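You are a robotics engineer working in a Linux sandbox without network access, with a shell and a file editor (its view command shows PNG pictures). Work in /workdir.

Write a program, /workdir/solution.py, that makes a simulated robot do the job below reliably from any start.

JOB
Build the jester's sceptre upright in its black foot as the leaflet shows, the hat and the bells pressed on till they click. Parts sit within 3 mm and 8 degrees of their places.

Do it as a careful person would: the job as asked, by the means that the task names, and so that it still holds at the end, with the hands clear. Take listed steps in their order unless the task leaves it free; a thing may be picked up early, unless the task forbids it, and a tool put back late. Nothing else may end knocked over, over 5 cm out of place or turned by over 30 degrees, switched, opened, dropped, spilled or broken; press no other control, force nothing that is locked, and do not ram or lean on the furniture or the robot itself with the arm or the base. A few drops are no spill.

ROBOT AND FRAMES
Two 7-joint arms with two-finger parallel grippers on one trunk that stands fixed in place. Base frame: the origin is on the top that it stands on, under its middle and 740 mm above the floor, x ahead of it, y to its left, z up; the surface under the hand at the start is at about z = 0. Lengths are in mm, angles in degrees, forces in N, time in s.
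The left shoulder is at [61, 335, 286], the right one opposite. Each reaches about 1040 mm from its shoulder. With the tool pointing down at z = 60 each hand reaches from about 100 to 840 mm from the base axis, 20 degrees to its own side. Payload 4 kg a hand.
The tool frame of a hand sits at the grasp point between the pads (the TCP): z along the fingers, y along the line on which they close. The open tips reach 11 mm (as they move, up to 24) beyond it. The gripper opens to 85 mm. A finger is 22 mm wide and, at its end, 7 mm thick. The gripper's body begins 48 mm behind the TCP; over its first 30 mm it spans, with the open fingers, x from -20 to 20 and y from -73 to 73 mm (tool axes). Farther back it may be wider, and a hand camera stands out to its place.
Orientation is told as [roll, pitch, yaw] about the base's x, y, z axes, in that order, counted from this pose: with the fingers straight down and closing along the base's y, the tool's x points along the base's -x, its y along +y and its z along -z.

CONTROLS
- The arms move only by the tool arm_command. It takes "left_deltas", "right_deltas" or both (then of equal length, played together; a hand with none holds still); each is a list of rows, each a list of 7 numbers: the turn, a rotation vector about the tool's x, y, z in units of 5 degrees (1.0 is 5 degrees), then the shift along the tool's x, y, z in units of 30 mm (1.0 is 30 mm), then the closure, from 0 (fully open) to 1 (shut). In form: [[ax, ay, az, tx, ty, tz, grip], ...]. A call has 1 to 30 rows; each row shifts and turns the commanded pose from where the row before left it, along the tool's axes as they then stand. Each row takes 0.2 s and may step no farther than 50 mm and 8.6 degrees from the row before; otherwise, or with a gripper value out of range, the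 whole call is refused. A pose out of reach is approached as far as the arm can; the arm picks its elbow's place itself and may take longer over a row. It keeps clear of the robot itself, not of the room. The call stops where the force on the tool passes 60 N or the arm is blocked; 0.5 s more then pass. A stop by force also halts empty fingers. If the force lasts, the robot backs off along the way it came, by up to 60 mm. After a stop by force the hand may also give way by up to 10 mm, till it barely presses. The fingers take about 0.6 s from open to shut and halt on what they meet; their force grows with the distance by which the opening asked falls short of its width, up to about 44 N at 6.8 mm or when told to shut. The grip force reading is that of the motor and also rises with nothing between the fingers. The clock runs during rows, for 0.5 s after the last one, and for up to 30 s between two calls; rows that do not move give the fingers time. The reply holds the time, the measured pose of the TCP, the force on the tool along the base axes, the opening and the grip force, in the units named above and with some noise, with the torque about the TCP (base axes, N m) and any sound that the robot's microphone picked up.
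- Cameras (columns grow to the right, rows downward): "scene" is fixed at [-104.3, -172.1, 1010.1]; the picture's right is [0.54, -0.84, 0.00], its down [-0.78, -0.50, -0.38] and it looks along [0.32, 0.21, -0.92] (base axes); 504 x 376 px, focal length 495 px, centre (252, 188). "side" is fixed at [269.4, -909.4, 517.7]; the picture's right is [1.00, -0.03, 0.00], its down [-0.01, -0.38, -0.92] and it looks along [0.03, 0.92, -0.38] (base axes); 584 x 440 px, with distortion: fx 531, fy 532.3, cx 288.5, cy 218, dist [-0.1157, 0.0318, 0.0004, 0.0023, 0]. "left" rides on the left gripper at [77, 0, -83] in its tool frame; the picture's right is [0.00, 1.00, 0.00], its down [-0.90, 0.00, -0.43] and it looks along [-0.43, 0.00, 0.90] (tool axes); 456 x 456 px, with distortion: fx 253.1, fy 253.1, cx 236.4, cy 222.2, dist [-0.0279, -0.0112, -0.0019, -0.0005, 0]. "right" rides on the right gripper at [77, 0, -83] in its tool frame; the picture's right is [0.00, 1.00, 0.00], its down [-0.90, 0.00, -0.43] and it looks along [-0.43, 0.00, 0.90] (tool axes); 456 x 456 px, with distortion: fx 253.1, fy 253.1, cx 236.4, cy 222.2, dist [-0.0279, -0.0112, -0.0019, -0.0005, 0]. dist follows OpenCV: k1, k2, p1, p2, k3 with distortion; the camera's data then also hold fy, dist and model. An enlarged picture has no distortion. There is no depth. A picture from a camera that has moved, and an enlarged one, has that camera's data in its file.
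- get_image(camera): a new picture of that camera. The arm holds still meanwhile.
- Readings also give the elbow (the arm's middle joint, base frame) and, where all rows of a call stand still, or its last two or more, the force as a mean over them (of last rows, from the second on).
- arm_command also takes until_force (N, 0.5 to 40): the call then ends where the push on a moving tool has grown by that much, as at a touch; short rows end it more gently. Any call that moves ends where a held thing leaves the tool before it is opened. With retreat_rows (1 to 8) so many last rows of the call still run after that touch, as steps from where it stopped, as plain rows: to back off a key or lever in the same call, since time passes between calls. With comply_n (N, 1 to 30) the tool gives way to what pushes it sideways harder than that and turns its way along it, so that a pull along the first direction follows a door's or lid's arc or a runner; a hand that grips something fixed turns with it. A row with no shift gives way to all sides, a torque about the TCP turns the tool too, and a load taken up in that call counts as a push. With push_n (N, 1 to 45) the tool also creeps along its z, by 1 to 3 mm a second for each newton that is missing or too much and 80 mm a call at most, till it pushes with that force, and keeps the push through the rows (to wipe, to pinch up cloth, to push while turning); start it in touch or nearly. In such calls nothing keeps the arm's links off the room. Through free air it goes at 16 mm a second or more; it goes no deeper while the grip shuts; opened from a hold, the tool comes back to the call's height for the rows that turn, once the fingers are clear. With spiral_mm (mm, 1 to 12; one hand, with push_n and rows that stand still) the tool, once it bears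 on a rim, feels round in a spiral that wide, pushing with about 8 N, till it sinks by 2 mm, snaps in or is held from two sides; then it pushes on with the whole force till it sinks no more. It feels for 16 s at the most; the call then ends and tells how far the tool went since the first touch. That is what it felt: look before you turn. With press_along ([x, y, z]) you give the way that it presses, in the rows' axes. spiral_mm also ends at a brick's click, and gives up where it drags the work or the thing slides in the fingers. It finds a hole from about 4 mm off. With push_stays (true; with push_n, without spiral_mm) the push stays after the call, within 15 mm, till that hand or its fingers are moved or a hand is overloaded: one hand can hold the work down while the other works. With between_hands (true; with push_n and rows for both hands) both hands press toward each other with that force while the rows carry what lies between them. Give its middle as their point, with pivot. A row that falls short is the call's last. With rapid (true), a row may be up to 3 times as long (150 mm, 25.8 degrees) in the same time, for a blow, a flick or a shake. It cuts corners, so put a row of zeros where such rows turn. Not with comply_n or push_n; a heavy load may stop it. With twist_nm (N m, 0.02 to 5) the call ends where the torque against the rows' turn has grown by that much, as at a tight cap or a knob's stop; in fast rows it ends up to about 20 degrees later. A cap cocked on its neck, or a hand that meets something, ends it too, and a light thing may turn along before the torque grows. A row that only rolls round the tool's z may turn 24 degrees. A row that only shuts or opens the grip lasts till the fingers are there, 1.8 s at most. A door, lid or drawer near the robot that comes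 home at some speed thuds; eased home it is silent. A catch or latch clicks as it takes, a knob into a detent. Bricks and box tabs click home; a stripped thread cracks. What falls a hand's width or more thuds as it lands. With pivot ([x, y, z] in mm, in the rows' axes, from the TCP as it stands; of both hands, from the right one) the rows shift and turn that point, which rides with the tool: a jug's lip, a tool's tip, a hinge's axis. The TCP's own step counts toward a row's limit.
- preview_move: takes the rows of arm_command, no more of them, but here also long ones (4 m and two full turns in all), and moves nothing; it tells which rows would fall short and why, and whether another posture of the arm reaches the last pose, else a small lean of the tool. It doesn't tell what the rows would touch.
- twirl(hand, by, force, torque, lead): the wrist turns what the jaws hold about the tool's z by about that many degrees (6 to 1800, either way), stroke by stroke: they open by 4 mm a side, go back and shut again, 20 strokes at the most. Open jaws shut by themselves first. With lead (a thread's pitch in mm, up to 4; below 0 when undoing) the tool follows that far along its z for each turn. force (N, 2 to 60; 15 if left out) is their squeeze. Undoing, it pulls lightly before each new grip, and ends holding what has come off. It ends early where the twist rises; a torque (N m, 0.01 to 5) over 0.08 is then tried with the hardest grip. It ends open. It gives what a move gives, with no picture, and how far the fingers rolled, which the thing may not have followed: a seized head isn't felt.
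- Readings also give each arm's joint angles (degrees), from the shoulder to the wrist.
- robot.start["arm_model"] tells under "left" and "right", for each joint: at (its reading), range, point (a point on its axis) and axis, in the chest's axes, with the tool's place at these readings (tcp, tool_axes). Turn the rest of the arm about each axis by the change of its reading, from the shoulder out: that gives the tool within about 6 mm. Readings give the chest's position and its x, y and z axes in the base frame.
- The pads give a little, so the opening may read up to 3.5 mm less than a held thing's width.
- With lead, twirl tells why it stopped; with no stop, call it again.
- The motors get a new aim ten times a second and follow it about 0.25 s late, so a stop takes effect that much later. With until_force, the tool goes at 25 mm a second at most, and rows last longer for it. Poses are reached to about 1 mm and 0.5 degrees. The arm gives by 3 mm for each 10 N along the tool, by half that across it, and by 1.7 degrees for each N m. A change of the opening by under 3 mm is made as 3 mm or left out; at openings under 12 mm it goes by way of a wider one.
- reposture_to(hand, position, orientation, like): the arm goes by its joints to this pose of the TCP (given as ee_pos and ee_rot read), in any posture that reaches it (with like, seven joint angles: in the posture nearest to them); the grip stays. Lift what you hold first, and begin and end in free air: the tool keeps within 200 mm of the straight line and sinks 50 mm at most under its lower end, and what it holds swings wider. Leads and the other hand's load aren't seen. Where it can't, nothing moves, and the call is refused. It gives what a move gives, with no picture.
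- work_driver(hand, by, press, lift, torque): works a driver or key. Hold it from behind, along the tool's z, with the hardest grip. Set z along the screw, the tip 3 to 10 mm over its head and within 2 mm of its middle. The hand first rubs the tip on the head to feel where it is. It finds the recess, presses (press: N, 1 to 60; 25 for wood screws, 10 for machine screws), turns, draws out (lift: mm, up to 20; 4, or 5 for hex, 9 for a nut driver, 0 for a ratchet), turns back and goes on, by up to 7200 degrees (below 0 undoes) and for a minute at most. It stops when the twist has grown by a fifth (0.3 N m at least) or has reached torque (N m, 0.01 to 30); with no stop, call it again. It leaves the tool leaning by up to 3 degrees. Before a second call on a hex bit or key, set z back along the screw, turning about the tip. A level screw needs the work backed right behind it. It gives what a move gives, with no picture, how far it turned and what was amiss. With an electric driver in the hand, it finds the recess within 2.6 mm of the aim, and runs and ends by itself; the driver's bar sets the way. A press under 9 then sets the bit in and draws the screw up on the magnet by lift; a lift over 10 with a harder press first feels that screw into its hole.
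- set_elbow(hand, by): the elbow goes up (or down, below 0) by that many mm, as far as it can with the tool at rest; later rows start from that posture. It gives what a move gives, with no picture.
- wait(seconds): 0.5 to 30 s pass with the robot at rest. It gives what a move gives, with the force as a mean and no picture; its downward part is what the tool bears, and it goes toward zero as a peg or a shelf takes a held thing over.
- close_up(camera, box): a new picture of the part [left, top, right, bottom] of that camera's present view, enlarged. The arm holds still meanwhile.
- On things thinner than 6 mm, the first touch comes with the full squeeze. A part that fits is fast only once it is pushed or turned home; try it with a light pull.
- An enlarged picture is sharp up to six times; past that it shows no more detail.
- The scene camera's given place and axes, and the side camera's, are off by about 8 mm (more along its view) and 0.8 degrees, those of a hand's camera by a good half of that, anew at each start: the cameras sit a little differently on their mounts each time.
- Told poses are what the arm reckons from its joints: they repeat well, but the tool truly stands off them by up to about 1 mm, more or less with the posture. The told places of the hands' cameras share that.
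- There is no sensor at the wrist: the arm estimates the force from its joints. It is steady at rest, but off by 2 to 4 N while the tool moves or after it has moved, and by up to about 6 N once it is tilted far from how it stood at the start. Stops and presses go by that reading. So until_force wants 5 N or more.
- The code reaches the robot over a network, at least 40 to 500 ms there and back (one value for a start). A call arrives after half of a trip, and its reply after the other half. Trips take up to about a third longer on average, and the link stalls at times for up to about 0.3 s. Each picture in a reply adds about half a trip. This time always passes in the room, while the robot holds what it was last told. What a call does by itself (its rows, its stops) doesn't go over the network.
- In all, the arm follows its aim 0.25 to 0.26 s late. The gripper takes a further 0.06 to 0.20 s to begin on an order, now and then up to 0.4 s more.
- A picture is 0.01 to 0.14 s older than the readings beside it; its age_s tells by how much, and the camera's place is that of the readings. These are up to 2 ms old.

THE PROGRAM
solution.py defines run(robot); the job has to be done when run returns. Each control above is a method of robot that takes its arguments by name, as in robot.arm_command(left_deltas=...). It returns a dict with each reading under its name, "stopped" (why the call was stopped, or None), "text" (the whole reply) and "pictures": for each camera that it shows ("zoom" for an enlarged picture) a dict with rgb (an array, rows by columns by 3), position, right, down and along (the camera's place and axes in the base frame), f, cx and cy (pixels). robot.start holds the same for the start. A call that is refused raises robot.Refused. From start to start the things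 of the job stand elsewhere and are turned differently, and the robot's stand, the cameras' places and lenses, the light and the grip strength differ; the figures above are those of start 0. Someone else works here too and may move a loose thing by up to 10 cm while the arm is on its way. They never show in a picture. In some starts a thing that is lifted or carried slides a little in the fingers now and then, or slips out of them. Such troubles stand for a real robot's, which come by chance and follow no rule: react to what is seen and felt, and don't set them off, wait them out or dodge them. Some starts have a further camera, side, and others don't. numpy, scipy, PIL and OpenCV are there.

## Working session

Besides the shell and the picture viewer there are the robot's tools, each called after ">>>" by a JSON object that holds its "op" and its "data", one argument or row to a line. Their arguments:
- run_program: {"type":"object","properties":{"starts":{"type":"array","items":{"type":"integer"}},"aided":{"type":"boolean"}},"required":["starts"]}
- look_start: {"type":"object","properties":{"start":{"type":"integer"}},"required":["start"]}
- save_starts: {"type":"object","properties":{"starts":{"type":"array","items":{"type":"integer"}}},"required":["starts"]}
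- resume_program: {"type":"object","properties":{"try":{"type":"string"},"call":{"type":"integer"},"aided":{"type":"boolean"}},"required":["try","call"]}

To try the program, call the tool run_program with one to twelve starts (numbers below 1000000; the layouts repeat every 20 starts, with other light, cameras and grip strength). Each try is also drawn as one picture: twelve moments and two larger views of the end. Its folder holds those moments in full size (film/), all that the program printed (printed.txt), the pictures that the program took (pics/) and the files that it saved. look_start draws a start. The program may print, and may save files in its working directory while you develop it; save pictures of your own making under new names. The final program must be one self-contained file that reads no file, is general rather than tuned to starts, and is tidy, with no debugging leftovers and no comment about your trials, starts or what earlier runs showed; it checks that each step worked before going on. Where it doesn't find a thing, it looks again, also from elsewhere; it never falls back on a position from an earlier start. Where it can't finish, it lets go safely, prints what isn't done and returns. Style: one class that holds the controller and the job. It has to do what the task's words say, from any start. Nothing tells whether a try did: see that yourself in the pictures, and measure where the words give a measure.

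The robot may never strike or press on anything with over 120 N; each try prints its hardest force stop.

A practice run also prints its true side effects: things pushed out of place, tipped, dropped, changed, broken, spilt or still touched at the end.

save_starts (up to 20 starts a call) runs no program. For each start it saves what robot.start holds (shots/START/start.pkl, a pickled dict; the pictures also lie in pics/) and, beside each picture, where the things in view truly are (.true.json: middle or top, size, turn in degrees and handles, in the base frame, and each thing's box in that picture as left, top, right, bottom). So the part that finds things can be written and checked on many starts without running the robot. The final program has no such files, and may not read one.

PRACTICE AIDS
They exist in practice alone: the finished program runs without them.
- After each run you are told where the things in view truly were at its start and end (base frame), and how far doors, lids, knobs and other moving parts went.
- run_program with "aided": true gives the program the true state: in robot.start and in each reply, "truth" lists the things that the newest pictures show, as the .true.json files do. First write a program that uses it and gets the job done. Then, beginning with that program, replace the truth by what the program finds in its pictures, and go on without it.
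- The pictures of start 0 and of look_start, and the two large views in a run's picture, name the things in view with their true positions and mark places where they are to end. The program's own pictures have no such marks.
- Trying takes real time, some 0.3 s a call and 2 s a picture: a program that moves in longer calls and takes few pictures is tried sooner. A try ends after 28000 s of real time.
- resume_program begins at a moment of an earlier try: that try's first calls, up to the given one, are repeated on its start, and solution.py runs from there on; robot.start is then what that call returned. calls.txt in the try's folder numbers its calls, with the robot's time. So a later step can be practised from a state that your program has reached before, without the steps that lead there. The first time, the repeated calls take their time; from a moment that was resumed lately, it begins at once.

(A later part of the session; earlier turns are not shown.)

```bash
cd /workdir; cat src/a_head.py
```

```text
"""Builds the jester's sceptre in its foot.

The hand cameras are calibrated on the foot. Each part is then found by its colour,
measured by its outline, gripped, measured again in the fingers, set on and checked
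by sight; the hat and the bells are pressed until their click is heard.

Lengths are in mm and angles in degrees. Poses are 4 x 4 matrices in the base
frame. A part's frame sits at the middle of its underside with z along its hole
and is unturned when the part stands as the leaflet shows it: the face toward
the robot, the purple horn to the left.
"""
from contextlib import suppress
from itertools import product
from types import SimpleNamespace

import cv2
import numpy as np
from scipy import ndimage, optimize
from scipy.spatial.transform import Rotation

HANDS = ("left", "right")
BEADS = ("green bead", "yellow bead", "red bead")
RUFFS = ("lilac ruff", "pink ruff")
BELLS = ("bell 1", "bell 2", "bell 3")
ROUND = (*BEADS, "head", *BELLS)
ORDER = ("stick", *BEADS, *RUFFS, "head", "hat", *BELLS)
UP = np.array([0.0, 0.0, 1.0])
DOWN = np.diag([-1.0, 1.0, -1.0, 1.0])

BOARD_TOP = 11.0
BOARD_HALF = np.array([120.0, 290.0])
# Boxes round the basket, the folded shirts and the packing things, counted from the board's middle.
NEIGHBOURS = np.array([[(111, -np.inf, -np.inf), (np.inf, -332, 97)],
                       [(-148, -632, -np.inf), (98, -434, 37)],
                       [(-np.inf, -np.inf, -np.inf), (np.inf, -715, 60)]])
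OPEN = 85.0
PALM_DEPTH = 45.0
TRAVEL_HEIGHT = 325.0
READY = np.array([40.0, 15, 0, 95, 0, 70, 0])
ATTEMPTS = 6
HARDEST_PRESS = 50.0

# A tint is log(red / green) + i log(blue / green); a hue is its angle, tolerance and least strength.
WOOD = 0.21 - 0.27j
HUES = {"red": (0, 12, 0.5), "pink": (25, 13, 0.45), "purple": (60, 21, 0.3),
        "green": (212, 32, 0.3), "gold": (283, 16, 0.62)}


def frame(position=(0, 0, 0), turn=(0, 0, 0)):
    """The pose with this position and rotation vector."""
    pose = np.eye(4)
    pose[:3, :3] = cv2.Rodrigues(np.radians(np.asarray(turn, float)))[0]
    pose[:3, 3] = position
    return pose


def upright(position=(0, 0, 0), yaw=0.0):
    return frame(position, (0, 0, yaw))


def moved(pose, shift):
    return frame(shift) @ pose


def turned(pose, turn, pivot):
    return frame(pivot, turn) @ moved(pose, -np.asarray(pivot))


def inverse(pose):
    return np.linalg.inv(pose)


def apply(pose, points):
    return np.asarray(points, float) @ pose[:3, :3].T + pose[:3, 3]


def turn_of(pose):
    return Rotation.from_matrix(pose[..., :3, :3]).as_rotvec(degrees=True)


def length(vectors):
    return np.linalg.norm(vectors, axis=-1)


def unit(vectors):
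    return vectors / np.maximum(length(vectors), 1e-9)[..., None]


def wrap(angle, period=360.0):
    return (angle + period / 2) % period - period / 2


def fan(span, step=3):
    """Evenly spaced angles to either side of zero."""
    return range(-span, span + 1, step)


def heading(angle):
    """Level unit vectors at these bearings."""
    angle = np.radians(angle)
    return np.stack([np.cos(angle), np.sin(angle), np.zeros_like(angle)], -1)


def bearing(vector):
    return np.degrees(np.arctan2(vector[..., 1], vector[..., 0]))


def swing_to(axis):
    """The shortest turn that takes the vertical to this axis."""
    angle = np.degrees(np.arctan2(length(axis[:2]), axis[2]))
    return heading(bearing(axis) + 90) * angle


def tilt_of(pose):
    return length(swing_to(pose[:3, 2]))


def yaw_of(pose):
    return bearing((frame(turn=-swing_to(pose[:3, 2])) @ pose)[:3, 0])


def tints(rgb):
    """Each pixel's tint, and the logarithm of its blue as a measure of its brightness."""
    red, green, blue = cv2.split(np.log(cv2.GaussianBlur(np.float32(rgb), (0, 0), 0.8) + 6))
    return red - green + 1j * (blue - green), blue


def finger_reach(gap):
    """How far the fingertips stand beyond the TCP at this opening."""
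    return np.interp(gap, [0, 26, 44, 58, 72, OPEN], [24.7, 24.6, 22.9, 20.4, 16.4, 11.5])


def gripper_boxes(gap):
    """Boxes round the fingers, the body and the cameras: (low, high) in the tool frame."""
    tip, side = finger_reach(gap), gap / 2
    finger = [[(-11, side, tip - 7), (11, side + 7.5, tip)],
              [(-11, side, tip - 38), (11, side + 16, tip - 7)],
              [(-19, side, tip - 60), (19, side + 31, tip - 36)],
              [(-20, side, -90), (20, max(66, side + 31), tip - 58)]]
    mirrored = [[(a[0], -b[1], a[2]), (b[0], -a[1], b[2])] for a, b in finger]
    body = [[(-20, -45, -78), (20, 45, -48)], [(-42, -42, -300), (42, 42, -78)],
            [(40, -20, -130), (107, 20, -75)], [(0, -46, -168), (85, 46, -135)]]
    return np.array(finger + mirrored + body, float)
```

```bash
cd /workdir; cat src/c_motion.py
```

```text
    # ---- Readings and plain moves ----

    def tool(self, hand):
        """The measured pose of the TCP, reckoned as the hand's camera reckons its own."""
        turn = Rotation.from_euler("xyz", self.reply[hand + "_ee_rot"], degrees=True)
        return frame(self.reply[hand + "_ee_pos"] + self.offset[hand], turn.as_rotvec(degrees=True)) @ DOWN

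    def gap(self, hand):
        return self.reply[hand + "_finger_gap"]

    def force(self, hand):
        return np.array(self.reply[hand + "_wrist_force"])

    def joints(self, hand):
        return np.array(self.reply[hand + "_joint angles"])

    def note(self, reply):
        """Keeps a reply's readings and any click that it reports."""
        self.reply = reply
        for line in reply["text"].splitlines():
            if line.startswith("heard") and ("snap" in line or "click" in line):
                self.clicked = True

    def rows(self, hand, poses):
        steps = [inverse(a) @ b for a, b in zip([self.aim[hand], *poses], poses)]
        return [[*map(float, turn_of(step) / 5), *map(float, step[:3, 3] / 30), self.closure[hand]]
                for step in steps]

    def play(self, hand, poses, **options):
        """Takes the tool through closely spaced poses; False if it was stopped on the way."""
        for first in range(0, len(poses), 30):
            batch = poses[first:first + 30]
            self.note(self.robot.arm_command(**{hand + "_deltas": self.rows(hand, batch)}, **options))
            stopped = bool(self.reply["stopped"]) or "out of reach" in self.reply["text"]
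            miss = inverse(batch[-1]) @ self.tool(hand)
            astray = length(miss[:3, 3]) > 1.8 or length(turn_of(miss)) > 0.9
            self.aim[hand] = self.tool(hand) if stopped or astray else batch[-1]
            if stopped:
                return False
        return True

    def slide(self, hand, goal, step=15.0, **options):
        """Moves straight to a pose; False if it was stopped on the way."""
        start = self.aim[hand]
        change = inverse(start) @ goal
        shift, turn = change[:3, 3], turn_of(change)
        count = int(max(length(shift) / step, length(turn) / 6)) + 1
        poses = [start @ frame(shift * share, turn * share) for share in np.arange(1, count + 1) / count]
        return self.play(hand, poses + [goal], **options)

    def settle(self, hand, goal, within=0.35):
        """Works the measured pose close to the goal against the joints' friction."""
        for _ in range(6):
            now = self.tool(hand)
            shift, turn = goal[:3, 3] - now[:3, 3], turn_of(goal @ inverse(now))
            point = self.held.grasp[:3, 3] if self.holds(hand) else (0, 0, 20)
            miss = (apply(goal, point) - apply(now, point)) * (1, 1, 0.5)
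            if length(miss) < within and length(turn) < 0.6:
                break
            turn = turn * 0.6 * (length(turn) > 0.3)
            shift = apply(goal, point) - apply(turned(now, turn, now[:3, 3]), point)
            self.slide(hand, moved(turned(self.aim[hand], turn, now[:3, 3]), 0.7 * shift))
        self.aim[hand] = goal

    def set_jaws(self, hand, gap):
        closure = float(np.clip(1 - gap / OPEN, 0, 1))
        if abs(closure - self.closure[hand]) > 0.005:
            self.closure[hand] = closure
            self.play(hand, [self.aim[hand]] * 2)

    def holds(self, hand):
        return self.held is not None and self.held.hand == hand

    # ---- What the arms can reach and what they would touch ----

    def kinematics(self, hand, angles):
        """Tool poses, joint places and joint axes for rows of joint angles."""
        model = self.arms[hand]
        chain = np.tile(frame(self.reply["chest position"]), (len(angles), 1, 1))
        places, axes = [], []
        for point, axis, zero, angle in zip(model["point"], model["axis"], model["at"], angles.T):
            places.append(chain[:, :3, :3] @ point + chain[:, :3, 3])
            axes.append(chain[:, :3, :3] @ axis)
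            link = np.tile(np.eye(4), (len(angles), 1, 1))
            link[:, :3, :3] = Rotation.from_rotvec(np.outer(angle - zero, axis), degrees=True).as_matrix()
            link[:, :3, 3] = point - link[:, :3, :3] @ point
            chain = chain @ link
        tool = frame(model["tcp"])
        tool[:3, :3] = np.transpose(model["tool_axes"])
        return chain @ tool, np.stack(places, 1), np.stack(axes, 1)

    def stand(self, hand):
        """Where the arm's first axis meets the table."""
        return np.array(self.arms[hand]["point"][0]) * (1, 1, 0)

    def to_polar(self, hand, pose):
        """A tool pose as radius and bearing from the arm's stand, height, swing and yaw."""
        offset, flipped = pose[:3, 3] - self.stand(hand), pose @ DOWN
        return np.array([length(offset[:2]), bearing(offset), offset[2],
                         *swing_to(flipped[:3, 2])[:2], yaw_of(flipped)])

    def from_polar(self, hand, polar):
        poses = np.tile(np.eye(4), (len(polar), 1, 1))
        swing = Rotation.from_rotvec(polar[:, 3:] * (1, 1, 0), degrees=True)
        poses[:, :3, :3] = (swing * Rotation.from_rotvec(polar[:, 3:] * UP, degrees=True)).as_matrix()
        poses[:, :3, 3] = self.stand(hand) + polar[:, :1] * heading(polar[:, 1]) + polar[:, 2:3] * UP
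        return poses @ DOWN

    def rehearse(self, hand, angles, paths, elbow_up=False):
        """Follows polar paths with the least joint motion, as the arm does, or with the elbow kept up.

        Gives each path's strain (0 is easy, over 100 is out of reach) and its joint places.
        """
        angles = np.tile(angles, (len(paths), 1))
        low, high = np.transpose(self.arms[hand]["range"])
        comfort = np.array([30, 20, 30, 8, 30, 20, 35])
        strain, trace = np.zeros(len(paths)), []
        for polar in np.swapaxes(paths, 0, 1):
            goal = self.from_polar(hand, polar)
            for _ in range(3):
                pose, places, axes = self.kinematics(hand, angles)
                miss = np.c_[(goal - pose)[:, :3, 3] / 300, np.radians(turn_of(goal @ inverse(pose)))]
                moves = np.concatenate([np.cross(axes, pose[:, None, :3, 3] - places) / 300, axes], 2)
                moves[:, 2] *= not elbow_up
                weights = np.linalg.solve(np.swapaxes(moves, 1, 2) @ moves + 1e-3 * np.eye(6), miss[..., None])
                angles = angles + np.clip(np.degrees(moves @ weights)[..., 0], -25, 25)
            room = np.minimum(angles - low, high - angles)
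            now = 60 * np.sum(np.maximum(1 - room / comfort, 0) ** 2, 1)
            now += 60 * np.maximum(1 - np.abs(angles[:, 5]) / 20, 0) + np.maximum(35 - angles[:, 3], 0)
            now += 0.7 * np.maximum(np.abs(angles[:, 2]) - 60, 0)
            strain = np.maximum(strain, now * min(len(trace) / 4, 1) ** 2
                                + 1000 * ((length(miss) > 0.02) | (room.min(1) < -0.5)))
            trace.append(places)
        return (strain + now) / 2, np.stack(trace, 1)

    def strain(self, hand, poses):
        """How hard each pose is to reach from the arm's usual posture, its links' room and setbacks counted."""
        start = self.to_polar(hand, self.kinematics(hand, READY[None])[0][0])
        goals = np.array([self.to_polar(hand, pose) for pose in poses])
        goals[:, 5] = start[5] + wrap(goals[:, 5] - start[5])
        other_way = goals.copy()
        other_way[:, 5] -= 360 * np.sign(goals[:, 5] - start[5])
        shares = np.linspace(0, 1, 13)[1:, None]
        paths = start + shares * (np.r_[goals, other_way] - start)[:, None]
        strain, places = self.rehearse(hand, READY, paths, elbow_up=True)
        strain += 4 * np.maximum(30 - self.link_room(places[:, -1], self.obstacles(hand)), 0)
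        strain = strain.reshape(2, -1).min(0)
        for failed in self.setbacks[hand]:
            strain += 50 * ((length((poses - failed)[:, :2, 3]) < 40) & (length(turn_of(poses @ inverse(failed))) < 25))
        return strain

    def obstacles(self, hand, ignore=()):
        """Balls (x, y, z, radius) round the parts, the camera pole and the other arm where it rests."""
        balls = [[(10, 0, 50, 65), (20, 0, 95, 55)], np.linspace((10, 0, 120, 35), (-120, 0, 600, 35), 14)]
        for name, pose in self.places.items():
            if name not in ignore and not (self.held and self.held.name == name):
                balls.append(self.balls(name, pose))
        other = HANDS[hand == "left"]
        tool, places, _ = self.kinematics(other, self.joints(other)[None])
        corners = [self.stand(other), *places[0, [1, 3, 5]], apply(tool[0], (0, 0, -50))]
        if self.at_work != other:
            balls += [np.linspace([*a, 55], [*b, 55], 10) for a, b in zip(corners, corners[1:])]
        balls.append(np.linspace([*self.stand(hand), 50], [*self.stand(hand) + 300 * UP, 55], 8))
        return np.concatenate(balls)

    @staticmethod
    def balls(name, pose):
        balls = SHAPES[name].balls
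        return np.c_[apply(pose, balls[:, :3]), balls[:, 3]]

    def neighbour_room(self, points):
        """Distance from the things that stand to the right of the board."""
        local = (points - self.board)[..., None, :]
        return np.maximum(NEIGHBOURS[:, 0] - local, local - NEIGHBOURS[:, 1]).max(-1).min(-1)

    def surroundings_room(self, points):
        """Distance from the leaflet leaning behind the board, from the wall and from the board's neighbours.

        Until the board is found, the hands keep high and near.
        """
        if self.board is None:
            return np.minimum(points[..., 2] - 240, 570 - points[..., 0])
        x, y, z = np.moveaxis(points - self.board, -1, 0)
        leaflet = np.maximum((BOARD_HALF[0] + 20 + 0.67 * z - x) * 0.83, y - BOARD_HALF[1])
        return np.min([leaflet, BOARD_HALF[0] + 235 - x, self.neighbour_room(points)], 0)

    def link_room(self, places, balls):
        """Free room round the forearm and wrist, for rows of joint places."""
        points = np.concatenate([np.linspace(places[:, 3], places[:, 5], 8, axis=1),
                                 np.linspace(places[:, 5], places[:, 6], 5, axis=1)], 1)
        room = (length(points[:, :, None] - balls[:, :3]) - balls[:, 3]).min(2)
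        return np.minimum(room, np.minimum(self.surroundings_room(points), points[..., 2])).min(1) - 48

    def hand_room(self, pose, gap, balls):
        """Free room round the gripper; its bulky parts count as 4 mm larger."""
        boxes = gripper_boxes(gap)
        local = apply(inverse(pose), balls[:, :3])[:, None]
        outside = np.maximum(boxes[:, 0] - local, local - boxes[:, 1])
        room = length(np.maximum(outside, 0)) + np.minimum(outside.max(2), 0) - balls[:, 3:]
        picks = np.indices((2, 2, 2)).reshape(3, -1).T
        corners = apply(pose, boxes[:, picks, np.arange(3)])
        bulky = boxes[:, 1, 0] > 11
        return min((room - 4 * bulky).min(), self.surroundings_room(corners).min(),
                   corners[bulky, :, 2].min() - BOARD_TOP)

    def room(self, hand, pose, balls):
        """Free room round the gripper as it is now and round the part that it carries."""
        room = self.hand_room(pose, self.gap(hand), balls)
        if self.holds(hand):
            load = self.balls(self.held.name, pose @ self.held.grasp)[:, None]
            room = min(room, (length(load[..., :3] - balls[:, :3]) - load[..., 3] - balls[:, 3]).min(),
                       self.surroundings_room(load[..., :3]).min() - 10, load[..., 2].min() - BOARD_TOP)
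        return room

    def easiest(self, hand, poses, costs, least_room=8.0, ignore=()):
        """The pose with the least cost, strain and want of room."""
        poses, costs, balls = np.array(poses), np.array(costs, float), self.obstacles(hand, ignore)
        best, lowest = None, 250.0
        for batch in np.array_split(np.argsort(costs), len(costs) // 48 + 1):
            if len(batch) == 0 or costs[batch[0]] > lowest:
                break
            room = np.array([self.room(hand, pose, balls) for pose in poses[batch]])
            total = costs[batch] + self.strain(hand, poses[batch]) + np.maximum(20 - room, 0)
            total[room < least_room] = np.inf
            if total.min() < lowest:
                best, lowest = poses[batch[total.argmin()]], total.min()
        if best is None:
            raise RuntimeError(f"the {hand} hand has no room there")
        return best

    # ---- Moves through free air ----

    def routes(self, hand, goal, scatter):
        """Polar paths to a pose, turning either way round: direct, or over the top by scattered corners."""
        start, end = self.to_polar(hand, self.aim[hand]), self.to_polar(hand, goal)
        near = start[5] + wrap(end[5] - start[5])
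        routes = []
        for end[5] in (near, near - 360 * np.sign(near - start[5])):
            routes.append(np.array([start, end]))
            for height in np.unique(np.maximum([0, 170, TRAVEL_HEIGHT, TRAVEL_HEIGHT + 60], max(start[2], end[2]))):
                reach = np.sqrt(max(705 ** 2 - (height + 25) ** 2, 400 ** 2))
                first, last = (np.r_[min(polar[0], reach), polar[1], height, polar[3:]] for polar in (start, end))
                half = (first + last) / 2
                for middle in (half, np.r_[330, half[1:]], np.r_[330, first[1:]], np.r_[330, last[1:]],
                               np.r_[first[:3], last[3:]], np.r_[last[:3], first[3:]],
                               np.r_[last[:3], 0, 0, last[5]], np.r_[first[:3], 0, 0, first[5]]):
                    shake = scatter * self.dice.normal(0, (50, 7, 30, 5, 5, 20), (3, 6))
                    routes.append(np.array([start, *(shake + [first, middle, last]), end]))
        return [self.pace(route) for route in routes]

    @staticmethod
    def pace(corners):
        """Splits a polar route into rows that start and end gently."""
        path = []
        for a, b in zip(corners, corners[1:]):
            change = b - a
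            way = length(change[:3] * (1, np.radians(max(a[0], b[0])), 1))
            rows = max(way / 42, (length(change[3:5]) + abs(change[5])) / 8)
            if rows > 1e-3:
                speeds = np.r_[0.4, np.ones(int(np.ceil(max(rows - 0.8, 0)))), 0.4]
                path.extend(a + np.outer(np.cumsum(speeds) / speeds.sum(), change))
        return np.array(path + [corners[-1]])

    def find_route(self, hand, goal):
        """A short, easy route that keeps clear of everything, as poses; None if there is none."""
        balls, start = self.obstacles(hand), self.to_polar(hand, self.aim[hand])
        ends = [(pose[:2, 3], self.room(hand, pose, balls) - 1.5) for pose in (self.aim[hand], goal)]
        best, lowest = None, 300.0
        for scatter in (0, 0.5, 1, 1, 1.5):
            paths = self.routes(hand, goal, scatter)
            coarse = np.array([path[np.linspace(0, len(path) - 1, 30).round().astype(int)] for path in paths])
            strain, places = self.rehearse(hand, self.joints(hand), coarse)
            costs = strain + [len(path) for path in paths]
            for index in np.argsort(costs, kind="stable"):
                if costs[index] >= lowest:
                    break
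                links = self.link_room(places[index], balls)
                cost = costs[index] + 3 * max(min(25, links[0], links[-1]) - links.min(), 0) + max(20 - links[-1], 0)
                if cost >= lowest or links.min() < min(5, links[0] - 1) or strain[index] > 100:
                    continue
                path = np.repeat(np.r_[[start], paths[index]], 2, 0)
                squeeze = 0.0
                for pose in self.from_polar(hand, (path[2:] + path[1:-1]) / 2):
                    room = self.room(hand, pose, balls)
                    wanted = min(16, *(free + 0.03 * length(pose[:2, 3] - end) for end, free in ends))
                    squeeze = max(squeeze, 8 * (wanted - room) if room >= min(wanted, 5) else np.inf)
                    if cost + squeeze >= lowest:
                        break
                else:
                    if self.previewed(hand, self.from_polar(hand, coarse[index])):
                        best, lowest = list(self.from_polar(hand, paths[index])), cost + squeeze
            if best is not None and lowest < len(best) + strain.min() + 25:
                break
        return best

    def previewed(self, hand, poses):
        """Whether the robot itself expects to reach all these poses."""
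        return "short" not in self.robot.preview_move(**{hand + "_deltas": self.rows(hand, poses)})["text"]

    def travel(self, hand, goal):
        """Takes the tool to a pose in free air, the other arm out of the way and the elbow up."""
        other = HANDS[hand == "left"]
        if self.at_work == other:
            self.park(other)
        poses = self.find_route(hand, goal) if abs(self.joints(hand)[2]) < 75 else None
        if poses is None:
            self.park(hand)
            poses = self.find_route(hand, goal)
        self.at_work = hand
        if poses is None or not self.play(hand, poses):
            self.setbacks[hand].append(goal)
            reason = f"was stopped ({self.reply['stopped'] or 'out of reach'})" if poses else "finds no clear way"
            raise RuntimeError(f"the {hand} hand {reason}")
        if abs(np.prod(np.sin(np.radians(self.joints(hand)[1:3])))) > 0.2:
            self.note(self.robot.set_elbow(hand=hand, by=200))
            self.aim[hand] = self.tool(hand)

    def park(self, hand):
        """Swings the arm out to its own side and restores its usual posture there."""
        side = 1 if hand == "left" else -1
        yaw = yaw_of(self.aim[hand] @ DOWN) - bearing(self.aim[hand][:3, 3] - self.stand(hand))
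        for out, turn in product((55, 25, 0), (np.clip(yaw % 360, 70, 290), 180)):
            polar = np.array([[370, angle, TRAVEL_HEIGHT + 30, 0, 0, angle + turn]
                              for angle in (out * side, 55 * side)])
            reached, home = self.from_polar(hand, polar)
            poses = self.find_route(hand, reached)
            if poses is not None:
                break
        if poses is None or not self.play(hand, poses):
            raise RuntimeError(f"the {hand} hand cannot draw back")
        self.at_work = None
        posture = np.array([-55.0, 10, 0, 90, 0, 80, side * (180 - turn)])
        if self.joints(hand)[5] < 0:
            self.swing_wrist_over(hand, posture)
        if np.abs(self.joints(hand) - posture).max() > 25:
            with suppress(self.robot.Refused):
                self.note(self.robot.reposture_to(hand=hand, position=home[:3, 3].tolist(), like=posture.tolist(),
                                                  orientation=[0.0, 0.0, float(wrap(polar[1, 5]))]))
                self.aim[hand] = self.tool(hand)

    def swing_wrist_over(self, hand, posture):
        """Leads a wrist that is bent backward through straight and on toward this posture, as far as there is room."""
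        for _ in range(30):
            start = self.joints(hand)
            if start[5] > 60:
                return
            end = start + (posture - start) * 14 / (posture[5] - start[5])
            swing = self.kinematics(hand, np.linspace(start, end, int(np.abs(end - start).sum() / 8) + 2))[0]
            poses = list(self.tool(hand) @ inverse(swing[0]) @ swing[1:])
            if self.room(hand, poses[-1], self.obstacles(hand)) < 20 or not self.play(hand, poses):
                return
```

```bash
cd /workdir; cat src/f_job.py
```

```text
    # ---- Choosing how to hold a part ----

    def grips(self, name, pose):
        """Tool poses that take the part where it rests, each with a cost."""
        part = SHAPES[name]
        reach, middle = finger_reach(part.width), apply(pose, part.middle)
        if is_fallen_stick(name, pose):
            along = upright(yaw=bearing(pose[:3, 2])) @ frame(turn=(0, tilt_of(pose) - 90, 0))
            return [(moved(along, apply(pose, at * UP)) @ frame(turn=(0, slant, 0))
                     @ upright((reach - 6.5 + slant / 9) * UP, yaw) @ DOWN, abs(at - 70) / 3 + slant / 2)
                    for at, slant, yaw in product((32, 44, 56, 68, 104, 116, 130, 145, 160), (0, 15, 30), (0, 180))]
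        if name == "stick":
            return [(upright(apply(pose, 172 * UP), yaw) @ DOWN, 0) for yaw in yaw_of(pose) + np.arange(0, 360, 90)]
        if name == "hat" and tilt_of(pose) > 45:
            side = np.sign(pose[2, 0])
            return [(pose @ frame(6.5 * UP, (0, side * (90 - slant), 0)) @ upright((reach - 6) * UP, yaw) @ DOWN,
                     abs(slant - 10) / 2) for slant in (-23, -10, 0, 10, 20) for yaw in (0, 180)]
        across = yaw_of(pose) * (name not in ROUND) + 90
        ways = [(lean, np.clip(-lean / 3.5, -6, 6) * (name != "hat")) for lean in (0, 8, -8, 16, -16, 24, -24)]
        if name in ROUND and name in self.upset:
            ways += [(0, 7), (0, -7), (8, 7), (-8, -7)]
        lowest = middle[2] - part.middle[2] + {"head": 7, "hat": 3}.get(name, 1.6)
        if name in RUFFS and name not in self.built:
            lowest -= np.clip(lowest - BOARD_TOP - 3, 0, 5.5)
        grips = []
        for turn, (lean, aside) in product(range(0, 360, 45 if name in RUFFS else 15), ways):
            toward_horns = abs(wrap(turn, 180)) * (name == "hat")
            if toward_horns > 30 or toward_horns + abs(lean) > 46:
                continue
            cosine, sine, _ = heading(abs(lean))
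            depth = (middle[2] - lowest - (10 + aside * np.sign(lean)) * sine) / cosine
            grip = upright(middle, across + turn) @ frame(turn=(0, lean, 0)) @ frame((aside, 0, reach - depth)) @ DOWN
            grips.append((grip, max(2.5 * abs(lean), 6 * abs(aside)) + 3 * toward_horns))
        return grips

    def clears_floor(self, name, grip):
        """Whether the fingertips stay above board and table while they close on the part."""
        reach, span = finger_reach(SHAPES[name].width), self.opening(name) / 2 + 8
        tips = apply(grip, [*product((-10, 10), (-span, 0, span), (reach, reach - 5, reach - 9))])
        return np.all(tips[:, 2] > self.floor(tips))

    def seat(self, name):
        """Where the part belongs."""
        if name == "stick":
            return upright(apply(self.places["foot"], SOCKET_FLOOR * UP), yaw_of(self.places["foot"]))
        if name in BELLS:
            peg = PEGS[sum(bell in self.built for bell in BELLS)]
            return upright(apply(self.places["hat"], peg))
        return upright(apply(self.places["stick"], SEATS[name] * UP), yaw_of(self.places["foot"]))

    @staticmethod
    def opening(name):
        return 30.0 if name == "stick" else SHAPES[name].width + 11.0

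    def clearing(self, name):
        """The roomiest place on the board to set a part down, as the pose of its middle."""
        spots, balls = self.ground(self.board - (40, 0, 0), (30, 220), 20), self.obstacles("right", [name])
        room = (length(spots[:, None, :2] - balls[:, :2]) - balls[:, 3]).min(1)
        return upright(spots[room.argmax()] + SHAPES[name].size / 2 * UP)

    @staticmethod
    def righted(name, pose, grip):
        """A part about the origin, rolled toward upright with this grip.

        The stick goes all the way, others by a step, a bell to a tilt at which it does not roll back.
        """
        axis, hole = grip[:3, 1], pose[:3, 2]
        angle = np.degrees(np.arctan2(axis @ np.cross(hole, UP), hole[2]))
        tilt = 0 if name == "stick" else max(abs(angle) - 60, 0)
        if name in BELLS:
            tilt = min(steady for steady in BELL_FACETS if steady > tilt - 4)
        return frame(turn=(angle - np.sign(angle) * tilt) * axis) @ moved(pose, -apply(pose, SHAPES[name].middle))

    def plan(self, name, hands=HANDS):
        """The easiest hand, grip and turn that bring a part onto the sceptre or, if it lies over, nearer upright."""
        pose, gap = self.places[name], self.opening(name)
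        lying = name in ("stick", *ROUND) and tilt_of(pose) > 30
        seat = self.clearing(name) if lying else self.seat(name)
        plans = []
        for hand in hands:
            balls = self.obstacles(hand, [name])
            grips = [(grip, cost + 4 * max(9 - room, 0) + 200 * abs(grip[:3, 1] @ pose[:3, 2]))
                     for grip, cost in self.grips(name, pose)
                     if self.clears_floor(name, grip) and (room := self.hand_room(grip, gap, balls)) > 0.5
                     and self.hand_room(grip @ frame(-50 * UP), gap, balls) > 3]
            if not grips:
                continue
            costs = [cost for _, cost in grips] + self.strain(hand, [grip for grip, _ in grips])
            costs += 6 * (hand != self.at_work) + 15 * len(self.setbacks[hand])
            costs += max(length(pose[:3, 3] - self.stand(hand)) - 520, 0) / 8
            balls = self.obstacles(hand, [name] if lying else [name, *set(self.built) - set(BELLS)])
            options = []
            for index in np.argsort(costs)[:24 if lying or name in ("head", "hat", *RUFFS) else 4]:
                grip = grips[index][0]
                roll = self.righted(name, pose, grip) if lying else np.eye(4)
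                for turn, cost in self.turns(name, pose, grip):
                    end = seat @ upright(yaw=turn) @ roll
                    goal = end @ inverse(pose) @ grip
                    room = self.hand_room(goal, gap, balls)
                    if room > 3:
                        cost += costs[index] + 3 * max(18 - room, 0) + length(turn_of(goal @ inverse(grip))) / 40
                        options.append(SimpleNamespace(cost=cost, hand=hand, grip=grip, goal=goal, turn=turn,
                                                       lying=lying, rest=end if lying else pose))
            strains = self.strain(hand, [moved(option.goal, 50 * UP) for option in options]) if options else []
            plans += [(option.cost + strain, option) for option, strain in zip(options, strains)]
        cost, best = min(plans, key=lambda plan: plan[0], default=(np.inf, None))
        if cost > 400:
            del self.places[name]
            raise RuntimeError(f"no hand can take the {name} where it is")
        return best

    @staticmethod
    def turns(name, pose, grip):
        """The turns about its hole with which a part may go on, each with a cost."""
        if name in BEADS + BELLS or (name not in RUFFS and tilt_of(pose) > 30):
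            turns = wrap(np.arange(0, 360, 15) - yaw_of(inverse(pose) @ grip @ DOWN))
            return [(turn, abs(turn) / 15 * (name == "hat")) for turn in turns]
        return [(turn, 60 * (turn != 0)) for turn in range(0, 360, 45 if name in RUFFS else 360)]

    # ---- Taking a part ----

    def take(self, name):
        """Finds the part, also if it has been moved meanwhile, stands it up if need be, grips it and lifts it."""
        hands = HANDS
        for _ in range(10):
            plan = self.plan(name, hands)
            hand, before = plan.hand, self.places[name]
            self.set_jaws(hand, self.opening(name))
            if not self.examine(hand, name, plan.grip):
                if self.places.get(name, before) is before:
                    self.survey(hand, [name])
                hands = HANDS
                continue
            plan, hands = self.plan(name, hands), HANDS
            if plan.hand != hand:
                hands = [plan.hand]
                continue
            self.travel(hand, plan.grip @ frame((-70 if name == "stick" else -55) * UP))
            pose = self.places[name]
            close = self.picture_of(hand, name, pose)
            seen, score = self.align(name, pose, [close], (1.5, 1.5, 0, 0, 0, 0), 3)
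            if score > 0.35 and length((seen - pose)[:3, 3]) < 2.5:
                self.grip(name, plan)
                if not plan.lying:
                    return
                self.put_back()
        raise RuntimeError(f"the {name} cannot be made out")

    def grip(self, name, plan):
        hand, start = plan.hand, self.aim[plan.hand]
        if not self.slide(hand, plan.grip, 5, until_force=8):
            self.slide(hand, start)
            self.setbacks[hand].append(plan.grip)
            raise RuntimeError(f"the fingers touched something beside the {name}")
        self.settle(hand, plan.grip)
        self.set_jaws(hand, 0)
        if not SHAPES[name].width - 3.5 < self.gap(hand) < self.opening(name) - 7.5:
            self.set_jaws(hand, self.opening(name))
            self.slide(hand, start)
            raise RuntimeError(f"the fingers missed the {name}")
        self.held = SimpleNamespace(name=name, hand=hand, turn=plan.turn, rest=plan.rest,
                                    grasp=inverse(self.tool(hand)) @ self.places[name])
        self.slide(hand, moved(self.aim[hand], 60 * UP), 7)

    def has_lost_part(self):
        return self.gap(self.held.hand) < 0.6 * SHAPES[self.held.name].width

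    def measure_grasp(self):
        """Checks that the part is still in the fingers and measures anew how it sits there."""
        held = self.held
        if self.has_lost_part():
            raise RuntimeError(f"the {held.name} slipped out of the fingers")
        name = "handle" if held.name == "stick" and tilt_of(held.grasp) > 150 else held.name
        view = self.picture_of(held.hand, name, self.tool(held.hand) @ held.grasp, 8)
        keyed = name in ("hat", *RUFFS)
        pose, score = self.align_turned(name, view.tool @ held.grasp, fan(24 * keyed), [view],
                                        (2, 0.7, 2.5, 3, 3, 6 * keyed), 6, view.tool[:3, :3])
        if score < 0.4:
            raise RuntimeError(f"the {held.name} sits askew in the fingers")
        if name == "handle":
            turns = fan(45, 9) if "stick" in self.upset else fan(24, 12)
            found, score = self.align_turned("tenon", pose, turns, [view], (0.3, 0.3, 0, 0, 0, 6), 0)
            pose = found if score > 0.55 else pose
        held.grasp = inverse(view.tool) @ pose

    # ---- Putting it on ----

    def measure_sceptre(self, hand, name, like):
        """Measures from above the socket, the stick's tip or the hat, whichever takes this part."""
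        base = "foot" if name == "stick" else "hat" if name in BELLS else "stick"
        seen, away, span, play = {"foot": ("foot", 290, 55, (3, 3, 0, 0, 0, 2)),
                                  "stick": ("tip", 150, 20, (4, 4, 0, 0, 0, 0)),
                                  "hat": ("hat", 205, 50, (3, 3, 1, 1, 1, 4))}[base]
        pose = self.places[base]
        for aside in np.array([(0, 0, 0), (30, 0, 20), (-15, -25, 20)]):
            self.look_at(hand, apply(pose, SHAPES[seen].middle), away * UP + aside, span, like)
            view = self.picture_of(hand, seen, pose, 8)
            found, score = self.align_turned(seen, pose, fan(6 * (base == "hat")), [view], play, 7)
            if score > 0.35:
                if base == "stick":
                    root = self.seat("stick")
                    found = root @ frame(turn=swing_to(apply(inverse(root) @ found, SHAPES["tip"].middle)))
                self.places[base] = found
                return
        raise RuntimeError(f"the {base} is not where it was")

    def mount(self, name):
        """Carries the held part over its place and sets it on; one that slips out there may be on as well."""
        held = self.held
        self.measure_grasp()
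        goal = self.seat(name) @ upright(yaw=held.turn) @ inverse(held.grasp)
        self.measure_sceptre(held.hand, name, goal if tilt_of(goal @ DOWN) < 45 else None)
        seat = self.seat(name) @ upright(yaw=held.turn)
        try:
            self.insert(seat)
        except RuntimeError as trouble:
            if not self.has_lost_part():
                raise
            print(f"Trouble: {trouble}")
            self.let_go(seat, max(self.way_in()[0] - self.height_over(seat), 0))
        self.built.append(name)

    def height_over(self, seat):
        return (inverse(seat) @ self.tool(self.held.hand) @ self.held.grasp)[2, 3]

    def way_in(self):
        """Heights over its seat at which the held part first meets it, is let go, and counts as on."""
        name = self.held.name
        if name == "stick":
            return FOOT_HEIGHT - SOCKET_FLOOR, -5 if name in self.upset else -1.5, 4
        if name in BELLS:
            return PEG_LENGTH, 0, PEG_LENGTH - 2.3
        mouth = STICK_LENGTH - SEATS[name]
        if name == "hat":
            return mouth, 3, 7
        tips = finger_reach(SHAPES[name].width) + 1.5
        lowest = max(max(mouth - PALM_DEPTH, tips) - self.held.grasp[2, 3], 0.3)
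        return mouth, lowest, lowest + 10

    def insert(self, seat):
        """Lowers the held part onto a seat, feeling round for the way in where it is blocked, and lets go."""
        held, hand = self.held, self.held.hand
        mouth = height = self.way_in()[0]

        def tool_at(over, aside=(0, 0, 0)):
            return moved(seat @ frame(over * UP), aside) @ inverse(held.grasp)

        self.clicked = False
        self.travel(hand, tool_at(mouth + 20))
        self.measure_grasp()
        self.slide(hand, tool_at(mouth + 8), 5, until_force=8)
        self.measure_grasp()
        ahead = yaw_of(self.aim[hand] @ DOWN)
        for aside in (*np.zeros((2, 3)), *1.3 * heading(ahead + np.array([0, 180, 90, 270])),
                      *2.4 * heading(ahead + np.arange(0, 360, 45))):
            self.slide(hand, tool_at(height + 3.5, aside), 5)
            self.settle(hand, tool_at(height + 3.5, aside))
            self.slide(hand, tool_at(self.way_in()[1], aside), np.clip(mouth / 12, 1.2, 3), until_force=6)
            self.measure_grasp()
            height = self.height_over(seat)
            if height < self.way_in()[2] or self.clicked:
                self.let_go(seat, mouth - height)
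                return
            self.slide(hand, moved(self.aim[hand], 3.5 * UP), 5)
        self.slide(hand, tool_at(mouth + 25), 5)
        raise RuntimeError(f"the {held.name} does not go on")

    def let_go(self, pose, depth):
        """Opens the fingers on a part that now rests in this pose, and draws them clear of it."""
        name, hand = self.held.name, self.held.hand
        self.set_jaws(hand, self.opening(name))
        self.held, self.places[name] = None, pose
        if tilt_of(self.aim[hand] @ DOWN) > 45:
            self.slide(hand, self.aim[hand] @ frame(-55 * UP), 10)
        else:
            self.slide(hand, moved(self.aim[hand], (depth + (60 if name == "hat" else 35)) * UP), 10)

    def inspect(self, name):
        """Checks by colour and outline that a part sits on the sceptre; gives how far it is turned off."""
        hand, pose = self.at_work or "right", self.places[name]
        keyed, marks = name in ("head", "hat", *RUFFS), [mark for mark in MARKS[name] if mark[1] > 0]
        top = apply(self.places["stick"], STICK_LENGTH * UP)
        for away in [None] * (name not in ("head", "hat")) + [(0, 0, 205), (70, 0, 190), (0, -70, 190)]:
            if away:
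                self.look_at(hand, top, np.array(away), 50)
            view = self.picture_of(hand, name, pose)
            if name not in self.finished and self.likeness(view, self.colours(view), marks, pose) < 0.3:
                continue
            turns = fan(21 * keyed)
            if name == "head":
                centred, _ = self.align(name, pose, [view], (2, 2, 0, 0, 0, 0), 4)
                turns = [wrap(yaw_of(self.find_face([centred], [view])) - yaw_of(pose))]
            found, score = self.align_turned(name, pose, turns, [view], (1, 1, 1.5, 1, 1, 6 * keyed), 4)
            if score > 0.4 and length((found - pose)[:3, 3]) < 4.5:
                self.places[name] = found if keyed else pose
                return keyed * wrap(yaw_of(found) - yaw_of(self.places["foot"]), 45 if name in RUFFS else 360)
        if name not in self.finished:
            self.note_missing(name)
        raise RuntimeError(f"the {name} is not seen on the sceptre")

    def note_missing(self, name):
        """Counts a part as fallen off the sceptre, to be looked for anew."""
        self.built.remove(name)
        self.upset.add(name)
        del self.places[name]

    def turn_back(self, name, angle):
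        """Grips a part on the stick once more and turns it back by this angle."""
        hand, pose = self.at_work, self.places[name]
        self.set_jaws(hand, self.opening(name))
        grips, costs = zip(*self.grips(name, pose @ upright(yaw=-angle / 2)))
        costs = costs + length(turn_of(np.array(grips) @ inverse(self.aim[hand]))) / 10
        midway = self.easiest(hand, grips, costs, 3, self.built)
        first, last = (turned(midway, side * angle / 2 * pose[:3, 2], pose[:3, 3]) for side in (1, -1))
        depth = STICK_LENGTH - SEATS[name]
        self.travel(hand, moved(first, (depth + (60 if name == "hat" else 25)) * UP))
        start = self.aim[hand]
        if self.slide(hand, first, 5, until_force=8):
            self.settle(hand, first)
            self.set_jaws(hand, 0)
            self.slide(hand, moved(first, 2 * UP))
            self.slide(hand, moved(last, 2 * UP))
            self.set_jaws(hand, self.opening(name))
            self.places[name] = pose @ upright(yaw=-angle)
        self.slide(hand, moved(self.aim[hand], (start - self.aim[hand])[2, 3] * UP), 10)

    def straighten(self, names):
        """Checks parts that lie on one another and turns them, the lowest first, as the leaflet shows them."""
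        for turns_left in range(7, -1, -1):
            askew = [(name, angle) for name in names if abs(angle := self.inspect(name)) > 2.5]
            if not askew or not turns_left or self.clicked:
                break
            name, angle = askew[0]
            self.turn_back(name, np.clip(angle, -70, 70))
        for name, angle in askew:
            if abs(angle) > 7:
                raise RuntimeError(f"the {name} is turned off by {angle:.0f} degrees")

    def press(self, name):
        """Sets the fingertips on the hat's band or on a bell and presses it home."""
        hand, pose, felt = self.at_work, self.places[name], True
        gap, top, step = (22, 18, 180) if name == "hat" else (0, 15.4, 15)
        self.set_jaws(hand, gap)
        point = apply(pose, top * UP) + (finger_reach(gap) + 45) * UP
        poses = np.array([upright(point, yaw_of(pose) + 90 + yaw) @ DOWN for yaw in range(0, 360, step)])
        above = self.easiest(hand, poses, length(turn_of(poses @ inverse(self.aim[hand]))) / 10, 3)
        start = moved(above, -40 * UP)
        self.travel(hand, above)
        if self.slide(hand, start, 5, until_force=8):
            self.settle(hand, start)
            felt = self.push_till_click(hand, start, finger_reach(gap) * UP)
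        self.slide(hand, above, 10)
        if not felt:
            self.note_missing(name)
            raise RuntimeError(f"the fingertips feel no {name} on the sceptre")

    def push_till_click(self, hand, start, tip):
        """Pushes down harder and harder, keeping the yielding tool upright, in place and free of side load.

        False if the fingertips sank past the part's top without meeting it.
        """
        idle, felt = self.force(hand), True
        self.slide(hand, moved(start, -10 * UP), 1.5, until_force=5)
        aim = self.aim[hand]
        while not self.clicked:
            push, drift = self.force(hand) - idle, apply(self.tool(hand), tip) - apply(start, tip)
            if drift[2] < -11:
                felt = push[2] > 10
                break
            aim = turned(aim, turn_of(start @ inverse(self.tool(hand))), apply(aim, tip))
            aim = moved(aim, (0.12 * push - 0.5 * drift) * (1, 1, 0) - 2 * UP)
            if push[2] > HARDEST_PRESS or length(drift[:2]) > 6 or not self.play(hand, [aim]):
                break
            self.aim[hand] = aim
        self.slide(hand, start, 5)
        return felt

    # ---- The job ----

    def add(self, name):
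        """Does one step of the leaflet, or what is left of it."""
        if name not in self.built:
            if name not in self.places:
                self.survey(self.at_work or "right", [name])
            self.take(name)
            self.mount(name)
        self.straighten(RUFFS if name == "pink ruff" else [name])
        if name in ("hat", *BELLS) and not self.clicked:
            self.press(name)
            self.inspect(name)
            if not self.clicked:
                raise RuntimeError(f"the {name} did not click")
        self.finished.append(name)

    def put_back(self):
        """Empties the hand: its part goes to its resting place or, should that fail, to a free one next time."""
        held = self.held
        if held is None:
            return
        self.upset.add(held.name)
        self.note(self.robot.wait(seconds=1))
        if self.has_lost_part():
            self.held = None
            del self.places[held.name]
            self.set_jaws(held.hand, self.opening(held.name))
        elif held.name == "stick":
            self.insert(held.rest)
        else:
            rest = held.rest
            held.rest = moved(rest, (self.clearing(held.name) - rest)[:3, 3] * (1, 1, 0))
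            self.travel(held.hand, moved(rest, 25 * UP) @ inverse(held.grasp))
            self.slide(held.hand, moved(self.aim[held.hand], -34 * UP), 2, until_force=6)
            self.let_go(rest, 25)

    def persist(self, step, *arguments):
        """Does a step, beginning anew with empty hands where it goes wrong; False if it never works."""
        self.setbacks = {hand: [] for hand in HANDS}
        for _ in range(ATTEMPTS):
            try:
                self.put_back()
                step(*arguments)
                return True
            except (RuntimeError, self.robot.Refused) as trouble:
                print(f"Trouble: {trouble}")
        return False

    def get_ready(self):
        for hand in HANDS:
            self.park(hand)
        self.find_foot("right")
        self.survey("right", ["stick"])
        for hand in HANDS:
            self.calibrate(hand)
        self.survey("right", ORDER)

    def draw_back(self):
        if self.at_work:
            self.park(self.at_work)

    def set_down(self):
        """Lowers a part that cannot be carried anywhere until it touches what is below, and lets go."""
        held, start = self.held, self.aim[self.held.hand]
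        self.slide(held.hand, moved(start, -start[2, 3] * UP), 3, until_force=6)
        self.let_go(self.tool(held.hand) @ held.grasp, 25)
        self.slide(held.hand, start)

    def build(self):
        done = self.persist(self.get_ready) and all(self.persist(self.add, name) for name in ORDER)
        clear = self.persist(self.draw_back)
        if self.held:
            self.set_down()
            clear = self.persist(self.draw_back)
        left_over = [name for name in ORDER if name not in self.finished] + ["clearing the hands"] * (not clear)
        print("The sceptre is built." if done and clear else "Not done: " + ", ".join(left_over))


def run(robot):
    SceptreBuilder(robot).build()
```

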